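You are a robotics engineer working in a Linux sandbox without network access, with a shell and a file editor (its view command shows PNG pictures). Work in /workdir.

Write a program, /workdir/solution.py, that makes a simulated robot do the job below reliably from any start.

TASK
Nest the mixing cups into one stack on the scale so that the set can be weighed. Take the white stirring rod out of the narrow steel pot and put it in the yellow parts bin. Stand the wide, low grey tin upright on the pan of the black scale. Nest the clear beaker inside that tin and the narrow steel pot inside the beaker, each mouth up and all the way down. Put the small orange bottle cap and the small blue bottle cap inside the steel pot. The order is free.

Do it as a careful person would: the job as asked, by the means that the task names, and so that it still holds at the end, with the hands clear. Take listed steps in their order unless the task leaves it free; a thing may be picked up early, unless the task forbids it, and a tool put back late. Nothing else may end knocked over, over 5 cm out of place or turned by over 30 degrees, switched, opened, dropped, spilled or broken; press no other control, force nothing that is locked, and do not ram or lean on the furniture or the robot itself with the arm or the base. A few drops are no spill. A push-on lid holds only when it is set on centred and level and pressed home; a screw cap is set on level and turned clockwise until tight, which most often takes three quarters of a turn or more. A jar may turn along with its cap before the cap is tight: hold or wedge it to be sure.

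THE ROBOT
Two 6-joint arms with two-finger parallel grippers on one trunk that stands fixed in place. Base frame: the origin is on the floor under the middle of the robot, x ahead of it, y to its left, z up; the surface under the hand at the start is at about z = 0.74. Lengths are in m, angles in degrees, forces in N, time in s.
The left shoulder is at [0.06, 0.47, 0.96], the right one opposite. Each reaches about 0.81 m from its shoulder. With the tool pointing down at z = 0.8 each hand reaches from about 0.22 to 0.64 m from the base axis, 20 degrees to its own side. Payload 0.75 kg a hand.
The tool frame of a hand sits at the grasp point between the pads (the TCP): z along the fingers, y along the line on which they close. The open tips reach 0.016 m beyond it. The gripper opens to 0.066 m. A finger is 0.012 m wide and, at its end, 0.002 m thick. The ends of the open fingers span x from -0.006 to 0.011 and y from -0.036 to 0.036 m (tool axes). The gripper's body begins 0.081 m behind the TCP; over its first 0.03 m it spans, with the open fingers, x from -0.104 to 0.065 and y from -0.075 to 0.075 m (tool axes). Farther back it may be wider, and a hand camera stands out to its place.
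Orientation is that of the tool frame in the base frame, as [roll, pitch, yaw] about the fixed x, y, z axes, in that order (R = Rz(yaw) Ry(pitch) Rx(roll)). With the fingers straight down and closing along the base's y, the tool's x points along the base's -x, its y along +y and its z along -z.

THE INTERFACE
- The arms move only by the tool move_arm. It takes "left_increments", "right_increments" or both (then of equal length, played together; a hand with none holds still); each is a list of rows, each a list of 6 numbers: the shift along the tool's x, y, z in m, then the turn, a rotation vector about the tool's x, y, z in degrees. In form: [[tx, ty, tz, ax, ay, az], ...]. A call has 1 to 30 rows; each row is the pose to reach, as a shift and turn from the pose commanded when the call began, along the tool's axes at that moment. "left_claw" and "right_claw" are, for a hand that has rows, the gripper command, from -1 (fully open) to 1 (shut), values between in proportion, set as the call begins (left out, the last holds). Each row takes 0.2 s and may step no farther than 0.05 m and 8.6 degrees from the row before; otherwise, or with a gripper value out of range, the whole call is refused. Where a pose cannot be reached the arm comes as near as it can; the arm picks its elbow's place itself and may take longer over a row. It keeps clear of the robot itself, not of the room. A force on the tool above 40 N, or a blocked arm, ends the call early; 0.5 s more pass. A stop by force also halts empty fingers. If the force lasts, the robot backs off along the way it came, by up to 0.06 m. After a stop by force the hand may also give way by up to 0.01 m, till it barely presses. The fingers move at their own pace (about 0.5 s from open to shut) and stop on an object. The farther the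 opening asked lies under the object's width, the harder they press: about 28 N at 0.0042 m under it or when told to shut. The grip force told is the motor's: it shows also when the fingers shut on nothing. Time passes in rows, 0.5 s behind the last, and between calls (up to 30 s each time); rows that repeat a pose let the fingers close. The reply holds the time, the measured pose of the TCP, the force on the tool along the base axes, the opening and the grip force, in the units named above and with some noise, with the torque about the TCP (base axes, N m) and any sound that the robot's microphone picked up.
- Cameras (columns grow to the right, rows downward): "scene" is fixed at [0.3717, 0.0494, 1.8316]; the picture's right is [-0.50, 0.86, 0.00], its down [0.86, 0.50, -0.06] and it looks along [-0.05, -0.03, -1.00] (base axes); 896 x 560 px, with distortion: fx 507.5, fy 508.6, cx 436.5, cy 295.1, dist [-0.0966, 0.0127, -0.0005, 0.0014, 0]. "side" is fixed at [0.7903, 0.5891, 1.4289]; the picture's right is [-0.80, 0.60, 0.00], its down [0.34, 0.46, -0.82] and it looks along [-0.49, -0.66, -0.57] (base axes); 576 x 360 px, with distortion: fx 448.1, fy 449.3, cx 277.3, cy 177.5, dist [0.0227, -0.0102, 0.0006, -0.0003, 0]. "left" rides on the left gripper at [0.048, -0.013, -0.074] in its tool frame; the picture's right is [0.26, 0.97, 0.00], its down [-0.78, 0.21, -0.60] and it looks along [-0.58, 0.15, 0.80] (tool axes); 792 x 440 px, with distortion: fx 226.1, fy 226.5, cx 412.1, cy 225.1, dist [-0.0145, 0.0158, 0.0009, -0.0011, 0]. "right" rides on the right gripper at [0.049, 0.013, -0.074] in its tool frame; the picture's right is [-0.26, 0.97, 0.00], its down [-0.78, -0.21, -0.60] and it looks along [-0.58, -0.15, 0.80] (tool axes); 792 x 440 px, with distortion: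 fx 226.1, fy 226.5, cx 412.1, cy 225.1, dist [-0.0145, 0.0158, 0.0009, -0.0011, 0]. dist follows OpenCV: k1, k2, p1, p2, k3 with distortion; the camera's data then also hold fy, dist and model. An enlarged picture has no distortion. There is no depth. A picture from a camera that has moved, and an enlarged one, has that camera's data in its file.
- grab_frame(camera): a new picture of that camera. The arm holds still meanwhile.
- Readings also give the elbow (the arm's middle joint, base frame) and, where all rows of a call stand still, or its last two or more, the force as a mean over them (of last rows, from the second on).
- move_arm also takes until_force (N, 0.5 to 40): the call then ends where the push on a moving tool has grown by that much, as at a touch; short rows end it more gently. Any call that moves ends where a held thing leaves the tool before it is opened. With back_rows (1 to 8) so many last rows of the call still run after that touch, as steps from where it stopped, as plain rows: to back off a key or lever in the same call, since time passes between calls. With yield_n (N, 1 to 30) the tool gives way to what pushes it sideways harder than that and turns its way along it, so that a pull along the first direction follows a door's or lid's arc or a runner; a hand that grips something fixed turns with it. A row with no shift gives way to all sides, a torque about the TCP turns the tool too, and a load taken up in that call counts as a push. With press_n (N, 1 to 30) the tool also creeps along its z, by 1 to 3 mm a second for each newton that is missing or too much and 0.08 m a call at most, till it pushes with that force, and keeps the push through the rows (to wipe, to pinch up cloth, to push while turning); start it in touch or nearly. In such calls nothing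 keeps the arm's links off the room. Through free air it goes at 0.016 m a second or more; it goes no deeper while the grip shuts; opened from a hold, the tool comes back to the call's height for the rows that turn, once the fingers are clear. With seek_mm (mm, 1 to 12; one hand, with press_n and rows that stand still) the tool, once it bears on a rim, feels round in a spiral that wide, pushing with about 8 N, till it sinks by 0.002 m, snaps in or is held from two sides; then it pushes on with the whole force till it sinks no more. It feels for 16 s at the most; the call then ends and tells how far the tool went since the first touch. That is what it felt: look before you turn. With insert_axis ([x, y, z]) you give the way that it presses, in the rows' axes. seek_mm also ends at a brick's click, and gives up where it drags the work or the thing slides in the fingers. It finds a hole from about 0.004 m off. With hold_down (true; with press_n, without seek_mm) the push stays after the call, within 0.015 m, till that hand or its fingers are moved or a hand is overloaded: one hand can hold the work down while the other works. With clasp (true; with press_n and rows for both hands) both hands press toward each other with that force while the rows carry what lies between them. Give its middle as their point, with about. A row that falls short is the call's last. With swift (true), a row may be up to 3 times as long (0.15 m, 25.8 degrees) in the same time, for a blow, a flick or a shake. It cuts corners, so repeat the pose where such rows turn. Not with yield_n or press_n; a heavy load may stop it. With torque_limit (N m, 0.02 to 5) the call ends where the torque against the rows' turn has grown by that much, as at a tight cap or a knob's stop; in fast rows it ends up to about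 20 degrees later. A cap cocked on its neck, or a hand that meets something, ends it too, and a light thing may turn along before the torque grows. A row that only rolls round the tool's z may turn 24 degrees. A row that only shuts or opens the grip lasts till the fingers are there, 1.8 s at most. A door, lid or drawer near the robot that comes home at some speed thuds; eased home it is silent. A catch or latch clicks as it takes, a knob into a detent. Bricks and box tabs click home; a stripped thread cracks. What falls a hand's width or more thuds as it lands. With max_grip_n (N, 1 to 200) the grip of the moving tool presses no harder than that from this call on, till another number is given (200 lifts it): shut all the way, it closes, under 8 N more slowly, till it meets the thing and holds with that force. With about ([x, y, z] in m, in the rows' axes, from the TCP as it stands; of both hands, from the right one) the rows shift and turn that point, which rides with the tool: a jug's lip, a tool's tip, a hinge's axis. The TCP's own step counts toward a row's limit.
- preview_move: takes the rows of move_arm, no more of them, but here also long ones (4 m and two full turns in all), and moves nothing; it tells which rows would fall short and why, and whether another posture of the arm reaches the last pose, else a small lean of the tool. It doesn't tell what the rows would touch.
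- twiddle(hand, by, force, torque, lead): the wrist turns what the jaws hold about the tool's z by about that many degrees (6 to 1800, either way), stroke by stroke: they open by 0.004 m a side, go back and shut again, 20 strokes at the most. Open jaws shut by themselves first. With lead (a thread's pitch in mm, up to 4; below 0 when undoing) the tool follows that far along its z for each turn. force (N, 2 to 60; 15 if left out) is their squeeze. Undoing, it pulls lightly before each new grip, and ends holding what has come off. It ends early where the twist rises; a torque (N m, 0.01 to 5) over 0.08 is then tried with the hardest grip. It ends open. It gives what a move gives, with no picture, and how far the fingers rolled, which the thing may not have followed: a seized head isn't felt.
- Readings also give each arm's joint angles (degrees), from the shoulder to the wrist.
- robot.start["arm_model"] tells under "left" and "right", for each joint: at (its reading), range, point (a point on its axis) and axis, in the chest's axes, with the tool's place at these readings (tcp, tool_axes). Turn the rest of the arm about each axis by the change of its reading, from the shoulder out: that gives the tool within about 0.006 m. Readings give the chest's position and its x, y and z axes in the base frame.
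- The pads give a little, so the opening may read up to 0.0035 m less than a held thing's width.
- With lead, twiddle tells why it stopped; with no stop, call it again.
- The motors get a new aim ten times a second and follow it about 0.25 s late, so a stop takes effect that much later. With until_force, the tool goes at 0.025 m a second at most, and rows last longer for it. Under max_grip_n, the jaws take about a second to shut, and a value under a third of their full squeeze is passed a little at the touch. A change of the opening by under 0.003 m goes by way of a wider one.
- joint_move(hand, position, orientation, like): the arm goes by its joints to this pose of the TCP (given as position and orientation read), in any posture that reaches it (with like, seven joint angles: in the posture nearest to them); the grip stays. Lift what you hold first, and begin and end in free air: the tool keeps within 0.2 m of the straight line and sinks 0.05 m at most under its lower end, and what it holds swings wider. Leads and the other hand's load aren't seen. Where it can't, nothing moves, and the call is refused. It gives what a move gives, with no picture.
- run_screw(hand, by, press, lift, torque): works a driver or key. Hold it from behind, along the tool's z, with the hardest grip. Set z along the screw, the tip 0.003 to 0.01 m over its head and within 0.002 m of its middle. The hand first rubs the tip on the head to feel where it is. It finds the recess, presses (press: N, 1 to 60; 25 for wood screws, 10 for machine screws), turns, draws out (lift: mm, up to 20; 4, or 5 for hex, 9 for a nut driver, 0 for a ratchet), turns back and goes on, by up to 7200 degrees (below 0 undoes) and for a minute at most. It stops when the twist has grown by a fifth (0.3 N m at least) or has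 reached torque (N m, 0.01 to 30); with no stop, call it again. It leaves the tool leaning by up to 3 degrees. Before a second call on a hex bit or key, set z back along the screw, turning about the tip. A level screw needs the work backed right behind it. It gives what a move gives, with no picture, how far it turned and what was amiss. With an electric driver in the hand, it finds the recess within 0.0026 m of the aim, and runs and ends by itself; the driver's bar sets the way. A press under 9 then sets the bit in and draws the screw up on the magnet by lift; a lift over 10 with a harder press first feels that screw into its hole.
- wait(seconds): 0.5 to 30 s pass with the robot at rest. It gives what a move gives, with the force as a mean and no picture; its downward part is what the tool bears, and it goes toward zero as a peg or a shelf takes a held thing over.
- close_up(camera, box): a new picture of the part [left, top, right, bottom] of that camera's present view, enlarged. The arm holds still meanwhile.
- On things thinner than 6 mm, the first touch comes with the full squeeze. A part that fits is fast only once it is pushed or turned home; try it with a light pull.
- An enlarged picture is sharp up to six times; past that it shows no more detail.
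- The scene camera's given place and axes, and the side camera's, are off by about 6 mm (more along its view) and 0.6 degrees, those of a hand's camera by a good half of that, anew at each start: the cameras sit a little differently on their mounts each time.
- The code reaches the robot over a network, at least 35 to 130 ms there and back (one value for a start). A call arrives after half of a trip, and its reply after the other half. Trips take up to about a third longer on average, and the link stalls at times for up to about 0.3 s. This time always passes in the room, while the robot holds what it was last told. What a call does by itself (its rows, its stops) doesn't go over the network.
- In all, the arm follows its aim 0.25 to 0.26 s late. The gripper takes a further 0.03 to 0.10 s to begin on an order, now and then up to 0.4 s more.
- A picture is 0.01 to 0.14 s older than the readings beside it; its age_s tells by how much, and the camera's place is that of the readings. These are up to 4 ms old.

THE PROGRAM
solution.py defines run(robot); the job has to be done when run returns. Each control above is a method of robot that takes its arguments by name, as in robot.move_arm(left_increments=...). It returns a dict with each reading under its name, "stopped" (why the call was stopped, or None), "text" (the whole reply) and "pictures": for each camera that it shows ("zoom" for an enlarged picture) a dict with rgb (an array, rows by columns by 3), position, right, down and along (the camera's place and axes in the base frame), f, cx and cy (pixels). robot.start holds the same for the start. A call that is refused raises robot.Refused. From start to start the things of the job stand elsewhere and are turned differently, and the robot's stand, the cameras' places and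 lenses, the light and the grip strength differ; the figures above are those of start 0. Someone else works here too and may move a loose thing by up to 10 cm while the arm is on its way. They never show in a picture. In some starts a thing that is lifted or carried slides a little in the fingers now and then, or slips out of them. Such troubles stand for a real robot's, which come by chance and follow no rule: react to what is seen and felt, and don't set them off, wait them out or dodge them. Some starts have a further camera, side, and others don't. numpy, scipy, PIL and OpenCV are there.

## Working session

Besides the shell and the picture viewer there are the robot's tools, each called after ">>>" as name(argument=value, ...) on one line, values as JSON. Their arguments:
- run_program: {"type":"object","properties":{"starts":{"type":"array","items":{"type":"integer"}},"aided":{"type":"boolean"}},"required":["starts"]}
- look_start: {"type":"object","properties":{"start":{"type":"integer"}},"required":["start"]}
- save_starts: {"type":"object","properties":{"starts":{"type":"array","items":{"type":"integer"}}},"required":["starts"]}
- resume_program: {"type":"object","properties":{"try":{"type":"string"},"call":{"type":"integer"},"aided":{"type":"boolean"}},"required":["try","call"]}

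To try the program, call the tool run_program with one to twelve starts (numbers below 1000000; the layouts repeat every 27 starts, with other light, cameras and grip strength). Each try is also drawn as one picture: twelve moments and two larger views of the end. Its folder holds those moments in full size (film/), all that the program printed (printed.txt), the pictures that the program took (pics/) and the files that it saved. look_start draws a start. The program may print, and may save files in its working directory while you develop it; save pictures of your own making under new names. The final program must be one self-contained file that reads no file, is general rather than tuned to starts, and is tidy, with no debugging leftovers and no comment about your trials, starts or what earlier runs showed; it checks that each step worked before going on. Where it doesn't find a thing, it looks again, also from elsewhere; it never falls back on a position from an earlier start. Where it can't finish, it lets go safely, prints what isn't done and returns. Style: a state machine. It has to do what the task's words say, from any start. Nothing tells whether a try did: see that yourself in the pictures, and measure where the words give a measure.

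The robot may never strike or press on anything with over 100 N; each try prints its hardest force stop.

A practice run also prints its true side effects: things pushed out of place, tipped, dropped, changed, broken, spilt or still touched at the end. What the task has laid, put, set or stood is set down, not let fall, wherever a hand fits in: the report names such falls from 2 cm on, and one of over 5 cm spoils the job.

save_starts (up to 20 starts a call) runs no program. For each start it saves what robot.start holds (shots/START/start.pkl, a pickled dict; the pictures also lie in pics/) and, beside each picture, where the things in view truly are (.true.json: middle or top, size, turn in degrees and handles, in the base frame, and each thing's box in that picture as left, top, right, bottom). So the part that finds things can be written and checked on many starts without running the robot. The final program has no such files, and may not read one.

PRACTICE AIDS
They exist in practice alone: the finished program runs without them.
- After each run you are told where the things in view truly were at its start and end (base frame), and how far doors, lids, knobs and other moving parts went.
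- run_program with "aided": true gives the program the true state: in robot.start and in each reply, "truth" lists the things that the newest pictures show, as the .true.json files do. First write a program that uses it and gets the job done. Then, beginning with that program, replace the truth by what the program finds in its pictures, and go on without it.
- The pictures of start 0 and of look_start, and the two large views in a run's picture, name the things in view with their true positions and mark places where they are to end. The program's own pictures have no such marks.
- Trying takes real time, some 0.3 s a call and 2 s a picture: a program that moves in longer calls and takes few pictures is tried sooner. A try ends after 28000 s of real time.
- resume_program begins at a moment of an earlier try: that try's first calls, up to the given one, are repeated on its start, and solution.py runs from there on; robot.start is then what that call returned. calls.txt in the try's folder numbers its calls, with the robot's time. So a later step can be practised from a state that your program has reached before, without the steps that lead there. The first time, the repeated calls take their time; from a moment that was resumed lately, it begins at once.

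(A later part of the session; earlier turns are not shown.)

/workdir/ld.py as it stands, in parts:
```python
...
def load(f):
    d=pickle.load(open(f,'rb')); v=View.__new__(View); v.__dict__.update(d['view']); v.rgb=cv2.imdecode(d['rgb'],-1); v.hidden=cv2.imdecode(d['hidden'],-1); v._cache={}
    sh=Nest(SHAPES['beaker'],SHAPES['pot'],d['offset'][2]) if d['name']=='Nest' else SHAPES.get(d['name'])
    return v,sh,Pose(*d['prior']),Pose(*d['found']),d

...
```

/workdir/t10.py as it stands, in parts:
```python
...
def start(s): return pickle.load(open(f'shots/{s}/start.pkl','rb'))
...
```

>>> run_program(starts=[189,193,198,203,207,213], aided=true)

```text
start 189: the program ran to its end; ended at 1097 s after 678 calls; force stops 1, the hardest at 44 N; side effects: stirrer was dropped, not set down; stirring rod was let fall 13 cm into its place; picture: runs/038_start189/film.png
truly, at the start (base frame, m): stirring rod middle [0.319, 0.101, 0.816], turned -90.0 degrees; repair kit bin middle [0.458, 0.24, 0.802], turned -1.0 degrees; scrap tin middle [0.326, -0.236, 0.77], turned -1.0 degrees; bench scale pan top [0.487, -0.07, 0.758], turned -90.0 degrees; lab beaker middle [0.52, -0.26, 0.787], turned -4.0 degrees; stirrer pot middle [0.319, 0.12, 0.78], turned -90.0 degrees; lid middle [0.299, 0.0, 0.748], turned -90.0 degrees; lid middle [0.299, -0.13, 0.748], turned -90.0 degrees; bench scale tare button middle [0.383, -0.125, 0.759], slid to -0.0 (shut 0.0, open 0.002); bench scale middle [0.469, -0.07, 0.749], turned -90.0 degrees; bore gauge middle [0.649, -0.25, 0.91], turned -90.0 degrees
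truly, at the end (base frame, m): stirring rod middle [0.36, 0.089, 0.742], turned -12.0 degrees; repair kit bin middle [0.467, 0.274, 0.802], turned -6.0 degrees; scrap tin middle [0.486, -0.068, 0.788], turned 12.0 degrees; bench scale pan top [0.487, -0.07, 0.758], turned -90.0 degrees; lab beaker middle [0.486, -0.067, 0.809], turned 38.0 degrees; stirrer pot middle [0.487, -0.066, 0.806], turned -129.0 degrees; lid middle [0.487, -0.065, 0.794], turned -108.0 degrees; lid middle [0.487, -0.064, 0.778], turned -103.0 degrees; stator middle [0.5, -0.55, 0.907], turned 95.0 degrees; pad of route cards middle [0.37, 0.5, 0.745], turned -90.0 degrees; bench scale tare button middle [0.384, -0.126, 0.759], slid to -0.0 (shut 0.0, open 0.002)
truly, parts that move: bench scale tare button slides from 0 (shut) to 2 (open) mm: -0 at the start, -0 to -0 on the way, -0 at the end; barcode scanner trigger turns from 0 (shut) to 12 (open) degrees: -0 at the start, -0 to -0 on the way, -0 at the end; air valve turns from 0 (shut) to 90 (open) degrees: 90 at the start, 90 to 90 on the way, 90 at the end; earthing finger slides from 0 (shut) to 12 (open) mm: 6 at the start, 6 to 6 on the way, 6 at the end
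SLIP ('rod', 'bin') [344. 140. 931.]
carry: the left arm stopped: test slip
approach: the rod is not where it was seen
approach: the rod is not where it was seen
approach: the rod is not where it was seen
approach: the rod is not where it was seen
approach: the left arm stopped: stopped in row 2 (left hand): the force on the tool passed its limit at 44 N (the readings are from after the stop); the commanded pose is now the measured one
carry: the left arm does not reach [0.3 0.  1. ]
approach: the tin is not where it was seen
SLIP ('tin', 'scale') [ 389. -247.  818.]
carry: the right arm stopped: test slip
SLIP ('blue cap', 'pot') [290. -90. 775.]
carry: the left arm stopped: test slip
approach: the left arm stopped: fell short
Not done: the rod is not in its place (bin).

start 193: the program crashed; ended at 130 s after 108 calls; force stops 0; side effects: none; picture: runs/038_start193/film.png
truly, at the start (base frame, m): stirring rod middle [0.35, 0.18, 0.816], turned -90.0 degrees; repair kit bin middle [0.491, 0.242, 0.802], turned -175.0 degrees; scrap tin middle [0.317, -0.196, 0.77], turned 83.0 degrees; bench scale pan top [0.518, 0.009, 0.758], turned -90.0 degrees; lab beaker middle [0.424, -0.259, 0.787], turned 11.0 degrees; stirrer pot middle [0.35, 0.199, 0.78], turned -90.0 degrees; lid middle [0.33, 0.079, 0.748], turned -90.0 degrees; lid middle [0.33, -0.051, 0.748], turned -90.0 degrees; bench scale tare button middle [0.414, -0.046, 0.759], slid to -0.0 (shut 0.0, open 0.002); bench scale middle [0.5, 0.009, 0.749], turned -90.0 degrees; bore gauge middle [0.68, -0.171, 0.91], turned -90.0 degrees; stator middle [0.5, -0.5, 0.907], turned 95.0 degrees; barcode scanner middle [0.69, 0.299, 0.836], turned 90.0 degrees
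truly, at the end (base frame, m): stirring rod middle [0.487, 0.232, 0.746], turned 3.0 degrees; repair kit bin middle [0.491, 0.242, 0.802], turned -175.0 degrees; scrap tin middle [0.426, -0.095, 0.783], turned 66.0 degrees; bench scale pan top [0.518, 0.009, 0.758], turned -90.0 degrees; lab beaker middle [0.424, -0.259, 0.787], turned 11.0 degrees; stirrer pot middle [0.349, 0.2, 0.78], turned -89.0 degrees; lid middle [0.33, 0.079, 0.748], turned -90.0 degrees; lid middle [0.33, -0.051, 0.748], turned -90.0 degrees; stator middle [0.5, -0.5, 0.907], turned 95.0 degrees; pad of route cards middle [0.37, 0.55, 0.745], turned -90.0 degrees; sponge middle [0.4, 0.7, 0.756]
truly, parts that move: bench scale tare button slides from 0 (shut) to 2 (open) mm: -0 at the start, -0 to -0 on the way, -0 at the end; barcode scanner trigger turns from 0 (shut) to 12 (open) degrees: -0 at the start, -0 to -0 on the way, -0 at the end; air valve turns from 0 (shut) to 90 (open) degrees: 90 at the start, 90 to 90 on the way, 90 at the end; index button slides from 0 (shut) to 4 (open) mm: -0 at the start, -0 to -0 on the way, -0 at the end
aceback (most recent call last):
  File "<frozen runpy>", line 203, in _run_module_as_main
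  File "<frozen runpy>", line 88, in _run_code
  File "solution.py", line 1980, in run
    pickle.dump(robot.start, open('start.pkl', 'wb')); return Job(robot).run()
                                                              ~~~~~~~~~~~~~~^^
  File "solution.py", line 1526, in run
    state = getattr(self, state.name.lower())()
  File "solution.py", line 1994, in g
    try: r = f(self)
             ~^^^^^^
  File "solution.py", line 1662, in survey
    self.bench.survey(camera, afresh=False)
    ~~~~~~~~~~~~~~~~~^^^^^^^^^^^^^^^^^^^^^^
  File "solution.py", line 1035, in survey
    white = bench_white(view)
  File "solution.py", line 807, in bench_white
    colours = colours[np.ptp(colours, axis=1) <= np.percentile(np.ptp(colours, axis=1), 80)]
                                                 ~~~~~~~~~~~~~^^^^^^^^^^^^^^^^^^^^^^^^^^^^^
    return _quantile_unchecked(
        a, q, axis, out, overwrite_input, method, keepdims, weights)
    return _ureduce(a,
                    func=_quantile_ureduce_func,
    ...<5 lines>...
                    overwrite_input=overwrite_input,
                    method=method)
    r = func(a, **kwargs)
    result = _quantile(arr,
                       quantiles=q,
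    ...<2 lines>...
                       out=out,
                       weights=wgt)
    slices_having_nans = np.isnan(arr[-1, ...])
                                  ~~~^^^^^^^^^
IndexError: index -1 is out of bounds for axis 0 with size 0

start 198: the program ran to its end; ended at 768 s after 691 calls; force stops 0; side effects: scrap tin tipped; stirrer was dropped, not set down; stirring rod was let fall 17 cm into its place; picture: runs/038_start198/film.png
truly, at the start (base frame, m): stirring rod middle [0.35, 0.151, 0.816], turned -90.0 degrees; repair kit bin middle [0.495, 0.214, 0.802], turned -4.0 degrees; scrap tin middle [0.378, -0.313, 0.77], turned 127.0 degrees; bench scale pan top [0.518, -0.02, 0.758], turned -90.0 degrees; lab beaker middle [0.422, -0.184, 0.787], turned 50.0 degrees; stirrer pot middle [0.35, 0.17, 0.78], turned -90.0 degrees; lid middle [0.33, 0.05, 0.748], turned -90.0 degrees; lid middle [0.33, -0.08, 0.748], turned -90.0 degrees; bench scale tare button middle [0.414, -0.075, 0.759], slid to -0.0 (shut 0.0, open 0.002); bench scale middle [0.5, -0.02, 0.749], turned -90.0 degrees; bore gauge middle [0.68, -0.2, 0.91], turned -90.0 degrees
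truly, at the end (base frame, m): stirring rod middle [0.379, 0.076, 0.742], turned -26.0 degrees; repair kit bin middle [0.497, 0.215, 0.802], turned -3.0 degrees; scrap tin middle [0.557, -0.358, 0.77], turned -51.0 degrees; bench scale pan top [0.518, -0.02, 0.758], turned -90.0 degrees; lab beaker middle [0.328, -0.065, 0.787], turned 72.0 degrees; stirrer pot middle [0.36, 0.069, 0.788], turned -96.0 degrees; lid middle [0.355, 0.07, 0.773], turned 13.0 degrees; stator middle [0.5, -0.55, 0.907], turned 95.0 degrees; pad of route cards middle [0.37, 0.5, 0.745], turned -90.0 degrees; sponge middle [0.4, 0.65, 0.756]
truly, parts that move: bench scale tare button slides from 0 (shut) to 2 (open) mm: -0 at the start, -0 to -0 on the way, -0 at the end; air valve turns from 0 (shut) to 90 (open) degrees: 90 at the start, 90 to 90 on the way, 90 at the end; earthing finger slides from 0 (shut) to 12 (open) mm: 6 at the start, 6 to 6 on the way, 6 at the end; barcode scanner trigger turns from 0 (shut) to 12 (open) degrees: -0 at the start, -0 to -0 on the way, -0 at the end
SLIP ('rod', 'bin') [400. 151. 931.]
carry: the left arm stopped: test slip
approach: the rod is not where it was seen
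approach: the rod is not where it was seen
approach: the rod is not where it was seen
approach: the rod is not where it was seen
approach: the rod is not where it was seen
approach: the rod is not where it was seen
SLIP ('tin', 'scale') [ 460. -227.  913.]
carry: the right arm stopped: test slip
SLIP ('orange cap', 'pot') [354.  82. 826.]
carry: the left arm stopped: test slip
grasp: the orange cap is not held as it should be
SLIP ('pot', 'beaker') [383.  51. 856.]
carry: the left arm stopped: test slip
Not done: the rod is not in its place (bin); the tin is not in its place (scale); the beaker is not in its place (tin); the blue cap is not in its place (pot); the orange cap is not in its place (pot); the pot is not in its place (beaker).

start 203: the program ran to its end; ended at 1183 s after 822 calls; force stops 0; side effects: mixing cup tipped; stick pot tipped; stirrer was dropped, not set down; stirring rod was let fall 18 cm into its place; picture: runs/038_start203/film.png
truly, at the start (base frame, m): stirring rod middle [0.35, 0.191, 0.816], turned -90.0 degrees; repair kit bin middle [0.478, 0.244, 0.802], turned 176.0 degrees; scrap tin middle [0.323, -0.225, 0.77], turned -173.0 degrees; bench scale pan top [0.518, 0.02, 0.758], turned -90.0 degrees; lab beaker middle [0.457, -0.225, 0.787], turned 57.0 degrees; stirrer pot middle [0.35, 0.21, 0.78], turned -90.0 degrees; lid middle [0.33, 0.09, 0.748], turned -90.0 degrees; lid middle [0.33, -0.04, 0.748], turned -90.0 degrees; bench scale tare button middle [0.414, -0.035, 0.759], slid to -0.0 (shut 0.0, open 0.002); bench scale middle [0.5, 0.02, 0.749], turned -90.0 degrees; bore gauge middle [0.68, -0.16, 0.91], turned -90.0 degrees
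truly, at the end (base frame, m): stirring rod middle [0.391, 0.299, 0.742], turned 177.0 degrees; repair kit bin middle [0.473, 0.25, 0.802], turned 177.0 degrees; scrap tin middle [0.505, 0.021, 0.788], turned -163.0 degrees; bench scale pan top [0.518, 0.02, 0.758], turned -90.0 degrees; lab beaker middle [0.355, 0.089, 0.786], turned -64.0 degrees; lid middle [0.274, 0.129, 0.748], turned -165.0 degrees; lid middle [0.307, 0.111, 0.752], turned 90.0 degrees; stator middle [0.5, -0.55, 0.907], turned 95.0 degrees; pad of route cards middle [0.37, 0.5, 0.745], turned -90.0 degrees; sponge middle [0.4, 0.65, 0.756]
truly, parts that move: bench scale tare button slides from 0 (shut) to 2 (open) mm: -0 at the start, -0 to -0 on the way, -0 at the end; barcode scanner trigger turns from 0 (shut) to 12 (open) degrees: -0 at the start, -0 to -0 on the way, -0 at the end; air valve turns from 0 (shut) to 90 (open) degrees: 90 at the start, 90 to 90 on the way, 90 at the end; index button slides from 0 (shut) to 4 (open) mm: -0 at the start, -0 to -0 on the way, -0 at the end; call button slides from 0 (shut) to 4 (open) mm: -0 at the start, -0 to -0 on the way, -0 at the end; earthing finger slides from 0 (shut) to 12 (open) mm: 6 at the start, 6 to 6 on the way, 6 at the end
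SLIP ('rod', 'bin') [381. 186. 928.]
carry: the left arm stopped: test slip
approach: the rod is not where it was seen
SLIP ('beaker', None) [ 390. -132.  852.]
carry: the right arm stopped: test slip
SLIP ('beaker', 'tin') [471.  59. 935.]
carry: the left arm stopped: test slip
Not done: the rod is not in its place (bin); the beaker is not in its place (tin); the blue cap is not in its place (pot); the orange cap is not in its place (pot); the pot is not in its place (beaker).

start 207: the program ran to its end; ended at 778 s after 504 calls; force stops 0; side effects: none; picture: runs/038_start207/film.png
truly, at the start (base frame, m): stirring rod middle [0.3, 0.072, 0.816], turned -90.0 degrees; repair kit bin middle [0.49, 0.151, 0.802], turned 0.0 degrees; scrap tin middle [0.33, -0.34, 0.77], turned 75.0 degrees; bench scale pan top [0.468, -0.099, 0.758], turned -90.0 degrees; lab beaker middle [0.473, -0.376, 0.787], turned -72.0 degrees; stirrer pot middle [0.3, 0.091, 0.78], turned -90.0 degrees; lid middle [0.28, -0.029, 0.748], turned -90.0 degrees; lid middle [0.28, -0.159, 0.748], turned -90.0 degrees; bench scale tare button middle [0.364, -0.154, 0.759], slid to -0.0 (shut 0.0, open 0.002); bench scale middle [0.45, -0.099, 0.749], turned -90.0 degrees; barcode scanner middle [0.64, 0.191, 0.836], turned 90.0 degrees
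truly, at the end (base frame, m): stirring rod middle [0.482, 0.147, 0.746], turned -180.0 degrees; repair kit bin middle [0.49, 0.151, 0.802], turned 0.0 degrees; scrap tin middle [0.464, -0.099, 0.788], turned 89.0 degrees; bench scale pan top [0.468, -0.099, 0.758], turned -90.0 degrees; lab beaker middle [0.462, -0.096, 0.809], turned -42.0 degrees; stirrer pot middle [0.464, -0.097, 0.806], turned -106.0 degrees; lid middle [0.462, -0.093, 0.794], turned 54.0 degrees; lid middle [0.46, -0.098, 0.778], turned -97.0 degrees; stator middle [0.45, -0.6, 0.907], turned 95.0 degrees; pad of route cards middle [0.32, 0.45, 0.745], turned -90.0 degrees; sponge middle [0.35, 0.6, 0.756]; index button middle [0.545, 0.515, 0.818], slid to -0.0 (shut 0.0, open 0.004); bench scale tare button middle [0.364, -0.154, 0.759], slid to -0.0 (shut 0.0, open 0.002)
truly, parts that move: bench scale tare button slides from 0 (shut) to 2 (open) mm: -0 at the start, -0 to -0 on the way, -0 at the end; index button slides from 0 (shut) to 4 (open) mm: -0 at the start, -0 to -0 on the way, -0 at the end; air valve turns from 0 (shut) to 90 (open) degrees: 90 at the start, 90 to 90 on the way, 90 at the end; earthing finger slides from 0 (shut) to 12 (open) mm: 6 at the start, 6 to 6 on the way, 6 at the end; barcode scanner trigger turns from 0 (shut) to 12 (open) degrees: -0 at the start, -0 to -0 on the way, -0 at the end; call button slides from 0 (shut) to 4 (open) mm: -0 at the start, -0 to -0 on the way, -0 at the end
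SLIP ('rod', 'bin') [317.  96. 929.]
carry: the left arm stopped: test slip
SLIP ('orange cap', 'pot') [295.  54. 853.]
carry: the left arm stopped: test slip
SLIP ('pot', 'beaker') [333.  61. 837.]
carry: the left arm stopped: test slip
Done: the cups are nested on the scale.

start 213: the program ran to its end; ended at 1041 s after 631 calls; force stops 0; side effects: stirrer was dropped, not set down; stirring rod was let fall 16 cm into its place; picture: runs/038_start213/film.png
truly, at the start (base frame, m): stirring rod middle [0.4, 0.13, 0.816], turned -90.0 degrees; repair kit bin middle [0.535, 0.218, 0.802], turned 175.0 degrees; scrap tin middle [0.388, -0.23, 0.77], turned -129.0 degrees; bench scale pan top [0.568, -0.041, 0.758], turned -90.0 degrees; lab beaker middle [0.546, -0.279, 0.787], turned 58.0 degrees; stirrer pot middle [0.4, 0.149, 0.78], turned -90.0 degrees; lid middle [0.38, 0.029, 0.748], turned -90.0 degrees; lid middle [0.38, -0.101, 0.748], turned -90.0 degrees; bench scale tare button middle [0.464, -0.096, 0.759], slid to -0.0 (shut 0.0, open 0.002); bench scale middle [0.55, -0.041, 0.749], turned -90.0 degrees; bore gauge middle [0.73, -0.221, 0.91], turned -90.0 degrees
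truly, at the end (base frame, m): stirring rod middle [0.425, 0.082, 0.742], turned -13.0 degrees; repair kit bin middle [0.531, 0.218, 0.802], turned 174.0 degrees; scrap tin middle [0.556, -0.039, 0.788], turned -120.0 degrees; bench scale pan top [0.568, -0.041, 0.758], turned -90.0 degrees; lab beaker middle [0.558, -0.039, 0.809], turned 76.0 degrees; stirrer pot middle [0.558, -0.037, 0.807], turned -116.0 degrees; lid middle [0.548, -0.035, 0.79], turned -109.0 degrees; lid middle [0.566, -0.035, 0.779], turned -105.0 degrees; pad of route cards middle [0.42, 0.45, 0.745], turned -90.0 degrees; stator middle [0.55, -0.6, 0.907], turned 95.0 degrees; sponge middle [0.45, 0.6, 0.756]
truly, parts that move: bench scale tare button slides from 0 (shut) to 2 (open) mm: -0 at the start, -0 to -0 on the way, -0 at the end; barcode scanner trigger turns from 0 (shut) to 12 (open) degrees: -0 at the start, -0 to -0 on the way, -0 at the end; air valve turns from 0 (shut) to 90 (open) degrees: 90 at the start, 90 to 90 on the way, 90 at the end; earthing finger slides from 0 (shut) to 12 (open) mm: 6 at the start, 6 to 6 on the way, 6 at the end
SLIP ('rod', 'bin') [439. 108. 924.]
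carry: the left arm stopped: test slip
approach: the rod is not where it was seen
approach: the rod is not where it was seen
approach: the rod is not where it was seen
approach: the rod is not where it was seen
approach: the rod is not where it was seen
approach: the rod is not where it was seen
SLIP ('beaker', None) [ 419. -174.  852.]
carry: the right arm stopped: test slip
SLIP ('beaker', 'tin') [468. -21. 888.]
carry: the right arm stopped: test slip
Not done: the rod is not in its place (bin).
```

```bash
cd /workdir; cut -c1-230 runs/038_start193/log.txt | grep -v "^   L" | tail -50 | head -24; echo; grep -n -A14 "SLIP ('rod" runs/038_start213/log.txt | cut -c1-220; grep -n "sight\|fit rod\|==>\|XX\|lying" runs/038_start213/log.txt | head -50 | cut -c1-200
```

```text
SURVEY #57 t=82 real 204
  AT scale [508.  -0. 758.] bin [483. 233. 865.] tin [ 304. -203.  800.] beaker [ 413. -267.  835.] pot [340. 194. 820.] blue cap [318. -58. 756.] orange cap [320.  73. 756.] rod [483. 233. 746.] missing []
PLAN #64 t=82 real 227
  ==> ('tin', 'right', 0, 1) host scale tilt 26 cost 3.3 [493.6  -0.2 818. ]
APPROACH #65 t=82 real 228 w 0.0661 tip [ 263.7 -398.1 1078.2] bias [-7.9 -7.5 -1.3] skew [0. 0. 0.]
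GRASP #71 t=93 real 243 w 0.0339 tip [ 271.3 -172.6  816.7] bias [-11.3  -9.5  -5.5] skew [ 0.9  2.2 -0.5]
   shut #73 w 0.0028 Fg 32.8 tip [-32.4  28.9 -19.5]
  load [ -2.  -42.2 -16.6] lean [ 2.8 -2.1] w 0.0024
CARRY #75 t=97 real 252 w 0.0024 tip [ 271.7 -174.3  795.2] bias [-11.3  -9.5  -5.5] skew [ 0.9  2.2 -0.5]
  SLIP ('tin', 'scale') at [414.3 -90.2 838.8]
  !! stretch 0.451 F [-9.7, -12.4, 1.8] tip [386.2 -60.5 820.6] goal [386.6 -58.9 815.7]
  !! #77 None | right joints allow a turn about the tool's z of: [170.0, -180.0] heard: click
  XX Blocked the right arm stopped: test slip
RECOVER #79 t=105 real 264 w 0.0000 tip [386.6 -60.1 833.7] bias [-11.3  -9.5  -5.5] skew [ 0.9  2.2 -0.5]
SURVEY #83 t=113 real 272
  XX IndexError index -1 is out of bounds for axis 0 with size 0
Traceback (most recent call last):
  File "solution.py", line 1994, in g
    try: r = f(self)
             ~^^^^^^
  File "solution.py", line 1662, in survey
    self.bench.survey(camera, afresh=False)
    ~~~~~~~~~~~~~~~~~^^^^^^^^^^^^^^^^^^^^^^
  File "solution.py", line 1035, in survey

27:  SLIP ('rod', 'bin') at [439.1 107.5 924.2]
28-  XX Blocked the left arm stopped: test slip
29-RECOVER #26 t=38 real 94 w 0.0000 tip [428.3  75.2 982. ] bias [ 17.9 -12.8  -0.4] skew [ 0.1  1.2 -0. ]
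30-SURVEY #30 t=47 real 107
31-   L017 #31 confirm scale off [-0.  -0.3 -1.1] lean [ 0. -0.] sup 0.88 seen 1.00
32-   L018 #31 confirm bin off [-0.1 -0.2 -5.1] lean [-0. -0.] sup 0.91 seen 1.00
33-   L019 #32 fit_upright tin off [-0.5 -1.5 -4.1] lean [-0.  0.] sup 0.87 seen 1.00
34-   L020 #33 fit_upright beaker off [ -0.1  -5.9 -15.3] lean [-0.  0.] sup 0.88 seen 1.00
35-   L021 #34 fit_upright pot off [ -1.2  -0.8 -10.1] lean [-0.  0.] sup 0.92 seen 1.00
36-   L022 #35 fit_upright blue cap off [ -4.6  -7.8 -26.6] lean [-0.  0.] sup 0.92 seen 1.00
37-   L023 #36 fit_upright orange cap off [ -4.6  -4.4 -24.4] lean [-0.  0.] sup 0.94 seen 1.00
38-   L024 #39 <genexpr> rod off [-1.1 -7.4 -1.6] lean [-0. -0.] sup 0.86 seen 1.00
39-   L025 #39 <genexpr> rod off [ 6.1 -8.2 -6.7] lean [0.6 2.3] sup 0.66 seen 1.00
40-  AT scale [587. -56. 758.] bin [554. 201. 865.] tin [ 409. -244.  800.] beaker [ 567. -290.  835.] pot [419. 134. 820.] blue cap [ 401. -116.  756.] orange cap [400.  14. 756.] rod [446.  67. 742.] missing []
41-PLAN #39 t=47 real 141
19:  ==> ('rod', 'left', 1, 0) host bin tilt 43 cost 3.6 0
28:  XX Blocked the left arm stopped: test slip
42:  ==> ('rod', 'left', 1, 180) host bin tilt -18 cost 25.5 0
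44:   L026 #43 fit rod off [ 2.   2.4 -1.3] lean [0. 0.] sup 0.47 seen 1.00
45:  XX Setback the rod is not where it was seen
59:  ==> ('rod', 'left', 1, 0) host bin tilt -18 cost 25.2 0
61:   L036 #59 fit rod off [ 1.2  1.4 -1.4] lean [0. 0.] sup 0.42 seen 0.79
62:  XX Setback the rod is not where it was seen
76:  ==> ('rod', 'left', 1, 180) host bin tilt -18 cost 26.5 0
78:   L046 #75 fit rod off [4.  2.8 0.4] lean [ 0. -0.] sup 0.50 seen 1.00
79:  XX Setback the rod is not where it was seen
93:  ==> ('rod', 'left', 1, 0) host bin tilt -18 cost 26.1 0
95:   L056 #91 fit rod off [ 4.6 11.3  3.4] lean [-0.  0.] sup 0.48 seen 0.82
96:  XX Setback the rod is not where it was seen
110:  ==> ('rod', 'left', 1, 180) host bin tilt -18 cost 26.5 0
112:   L066 #107 fit rod off [ 2.4  1.8 -1.2] lean [ 0. -0.] sup 0.48 seen 1.00
113:  XX Setback the rod is not where it was seen
127:  ==> ('rod', 'left', 1, 0) host bin tilt -18 cost 26.1 0
129:   L076 #123 fit rod off [ 1.7  1.4 -1. ] lean [-0. -0.] sup 0.49 seen 0.78
130:  XX Setback the rod is not where it was seen
144:  ==> ('tin', 'right', 0, 1) host scale tilt 28 cost 3.6 [573. -55. 818.]
172:  ==> ('blue cap', 'left', 0, 0) host pot tilt 28 cost 3.2 [418.5 133.9 822. ]
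202:  ==> ('orange cap', 'left', 30, 0) host pot tilt 12 cost 2.3 [418.7 134.4 822. ]
231:  ==> ('beaker', 'right', 0, 1) host None tilt 12 cost 1.1 [390. -70. 835.]
242:  XX Blocked the right arm stopped: test slip
256:  ==> ('beaker', 'right', 0, -1) host None tilt 12 cost 1.3 [390. -70. 835.]
281:  ==> ('pot', 'left', 0, -1) host beaker tilt 22 cost 1.0 [390.9 -68.  855. ]
322:  ==> ('push', 'right', 1) host None tilt 12 cost 0.1 [394.  -67.3 835. ]
419:  ==> ('beaker', 'right', 0, -1) host tin tilt 32 cost 5.5 [574.5 -53.6 857. ]
432:  XX Blocked the right arm stopped: test slip
446:  ==> ('beaker', 'right', 15, 1) host tin tilt 30 cost 5.5 [574.2 -53.6 857. ]
```

View /workdir/runs/038_start193/film.png

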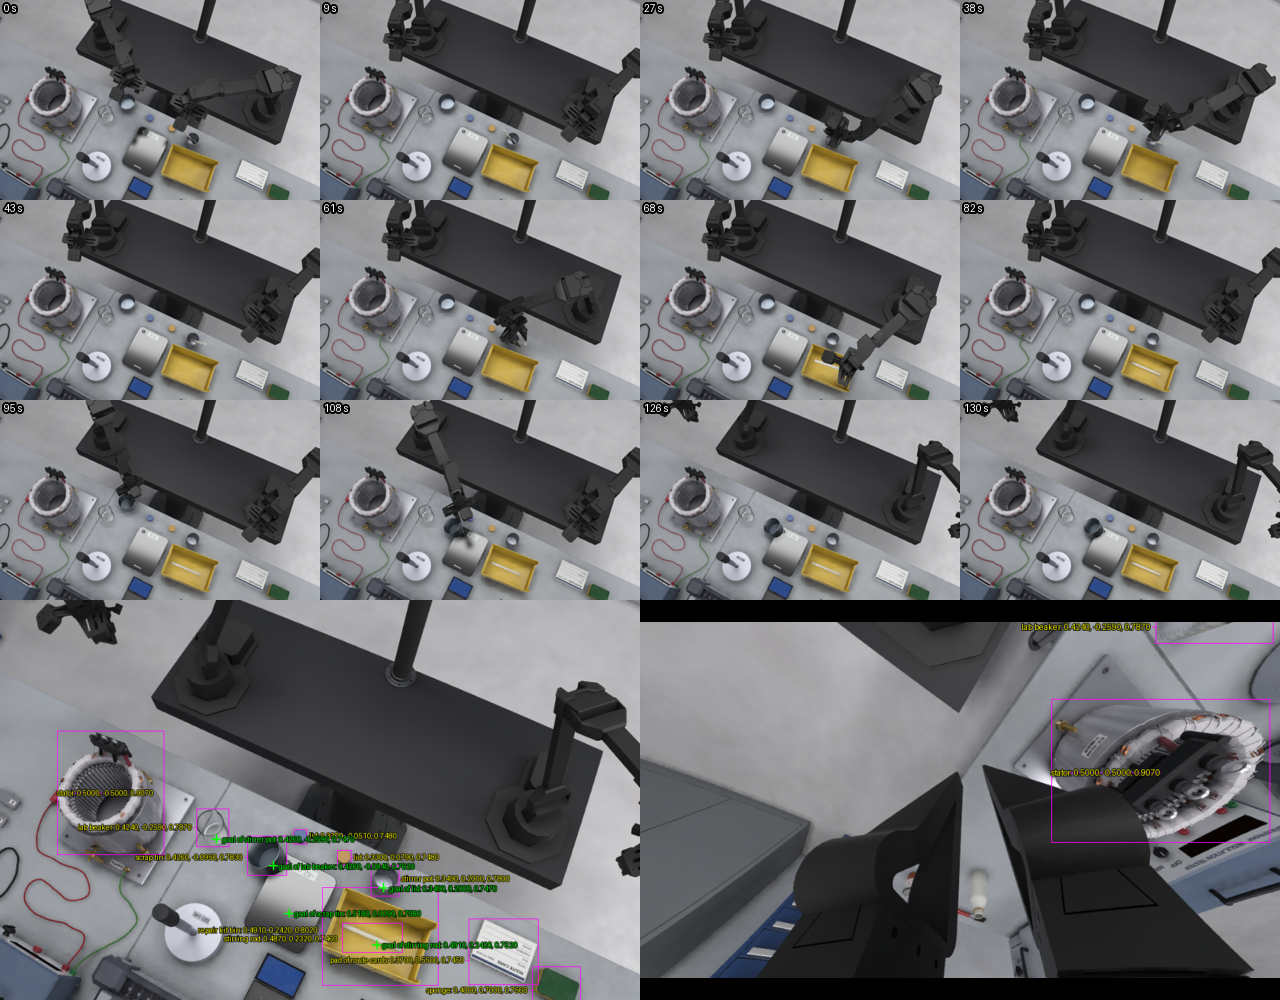

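```bash
cd /workdir && tail -28 runs/038_start193/calls.txt | cut -c1-200; ls runs/038_start193/pics | tail -8; python - <<'E'
import pickle
s=pickle.load(open('/workdir/runs/038_start193/start.pkl','rb'))
for k,p in s['pictures'].items(): print(k,{a:b for a,b in p.items() if a!='rgb'},p['rgb'].shape)
E
```

```text
81 107.7 s move_arm
82 109.0 s move_arm
83 112.9 s move_arm
84 113.0 s grab_frame
85 113.8 s close_up
86 114.3 s close_up
87 114.7 s close_up
88 115.5 s close_up
89 115.9 s close_up
90 116.4 s close_up
91 116.8 s close_up
92 117.2 s close_up
93 117.6 s close_up
94 118.1 s close_up
95 118.5 s close_up
96 118.8 s close_up
97 119.1 s close_up
98 122.5 s move_arm
99 125.9 s move_arm
100 126.0 s grab_frame
101 126.6 s close_up
102 127.1 s close_up
103 127.6 s close_up
104 128.0 s close_up
105 128.5 s close_up
106 128.9 s close_up
107 129.4 s close_up
108 129.8 s grab_frame
124_zoom.json
124_zoom.png
125_zoom.json
125_zoom.png
126_zoom.json
126_zoom.png
127_side.json
127_side.png
scene {'position': array([0.6861, 0.1579, 2.0696]), 'right': array([-0.4404,  0.8978,  0.    ]), 'down': array([ 0.84  ,  0.4121, -0.353 ]), 'along': array([-0.3169, -0.1555, -0.9356]), 'f': 719.3, 'cx': 436.5, 'cy': 295.1, 'fy': 720.9, 'dist': array([-0.0966,  0.0127, -0.0005,  0.0014,  0.    ]), 'model': 'radial', 'age_s': 0.102} (560, 896, 3)
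right {'position': array([ 0.2772, -0.131 ,  1.1261]), 'right': array([ 0.2545,  0.967 , -0.0091]), 'down': array([ 0.7801, -0.1997,  0.5929]), 'along': array([ 0.5716, -0.158 , -0.8052]), 'f': 226.1, 'cx': 412.1, 'cy': 225.1, 'fy': 226.5, 'dist': array([-0.0145,  0.0158,  0.0009, -0.0011,  0.    ]), 'model': 'radial', 'age_s': 0.092} (440, 792, 3)
left {'position': array([0.2819, 0.1154, 1.1255]), 'right': array([-0.2546,  0.9669,  0.0107]), 'down': array([0.7802, 0.1989, 0.5932]), 'along': array([ 0.5714,  0.1593, -0.805 ]), 'f': 226.1, 'cx': 412.1, 'cy': 225.1, 'fy': 226.5, 'dist': array([-0.0145,  0.0158,  0.0009, -0.0011,  0.    ]), 'model': 'radial', 'age_s': 0.1} (440, 792, 3)
side {'position': array([ 0.2149, -0.6754,  1.3679]), 'right': array([ 0.9784, -0.2069,  0.    ]), 'down': array([-0.1276, -0.6034, -0.7871]), 'along': array([ 0.1629,  0.7701, -0.6168]), 'f': 493.4, 'cx': 277.3, 'cy': 177.5, 'fy': 494.8, 'dist': array([ 0.0227, -0.0102,  0.0006, -0.0003,  0.    ]), 'model': 'radial', 'age_s': 0.095} (360, 576, 3)
```

View /workdir/runs/038_start193/pics/127_side.png

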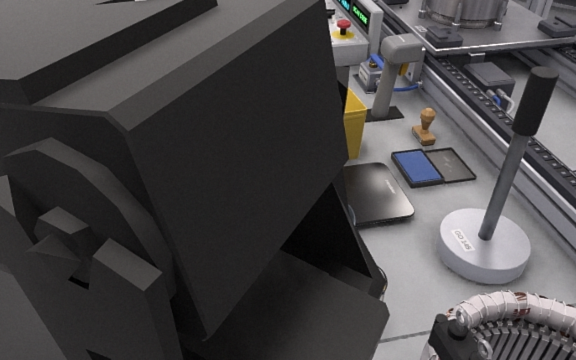

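```bash
cd /workdir && python mont.py v/a.png 3 0.6 runs/038_start213/L026.jpg runs/038_start213/L036.jpg runs/038_start213/L056.jpg runs/038_start213/L024.jpg runs/038_start213/L025.jpg runs/038_start213/L046.jpg; cat mont.py
```

```text
import sys,cv2,numpy as np
out=sys.argv[1]; cols=int(sys.argv[2]); sc=float(sys.argv[3]); fs=sys.argv[4:]
ims=[cv2.imread(f) for f in fs]
ims=[cv2.resize(i,None,fx=sc,fy=sc,interpolation=cv2.INTER_AREA if sc<1 else cv2.INTER_CUBIC) for i in ims]
h=max(i.shape[0] for i in ims); w=max(i.shape[1] for i in ims)
rows=(len(ims)+cols-1)//cols
M=np.zeros((rows*h,cols*w,3),np.uint8)
for k,(i,f) in enumerate(zip(ims,fs)):
    cv2.putText(i,f[-32:],(4,14),0,0.45,(0,255,255),1)
    M[k//cols*h:k//cols*h+i.shape[0],k%cols*w:k%cols*w+i.shape[1]]=i
cv2.imwrite(out,M)
```

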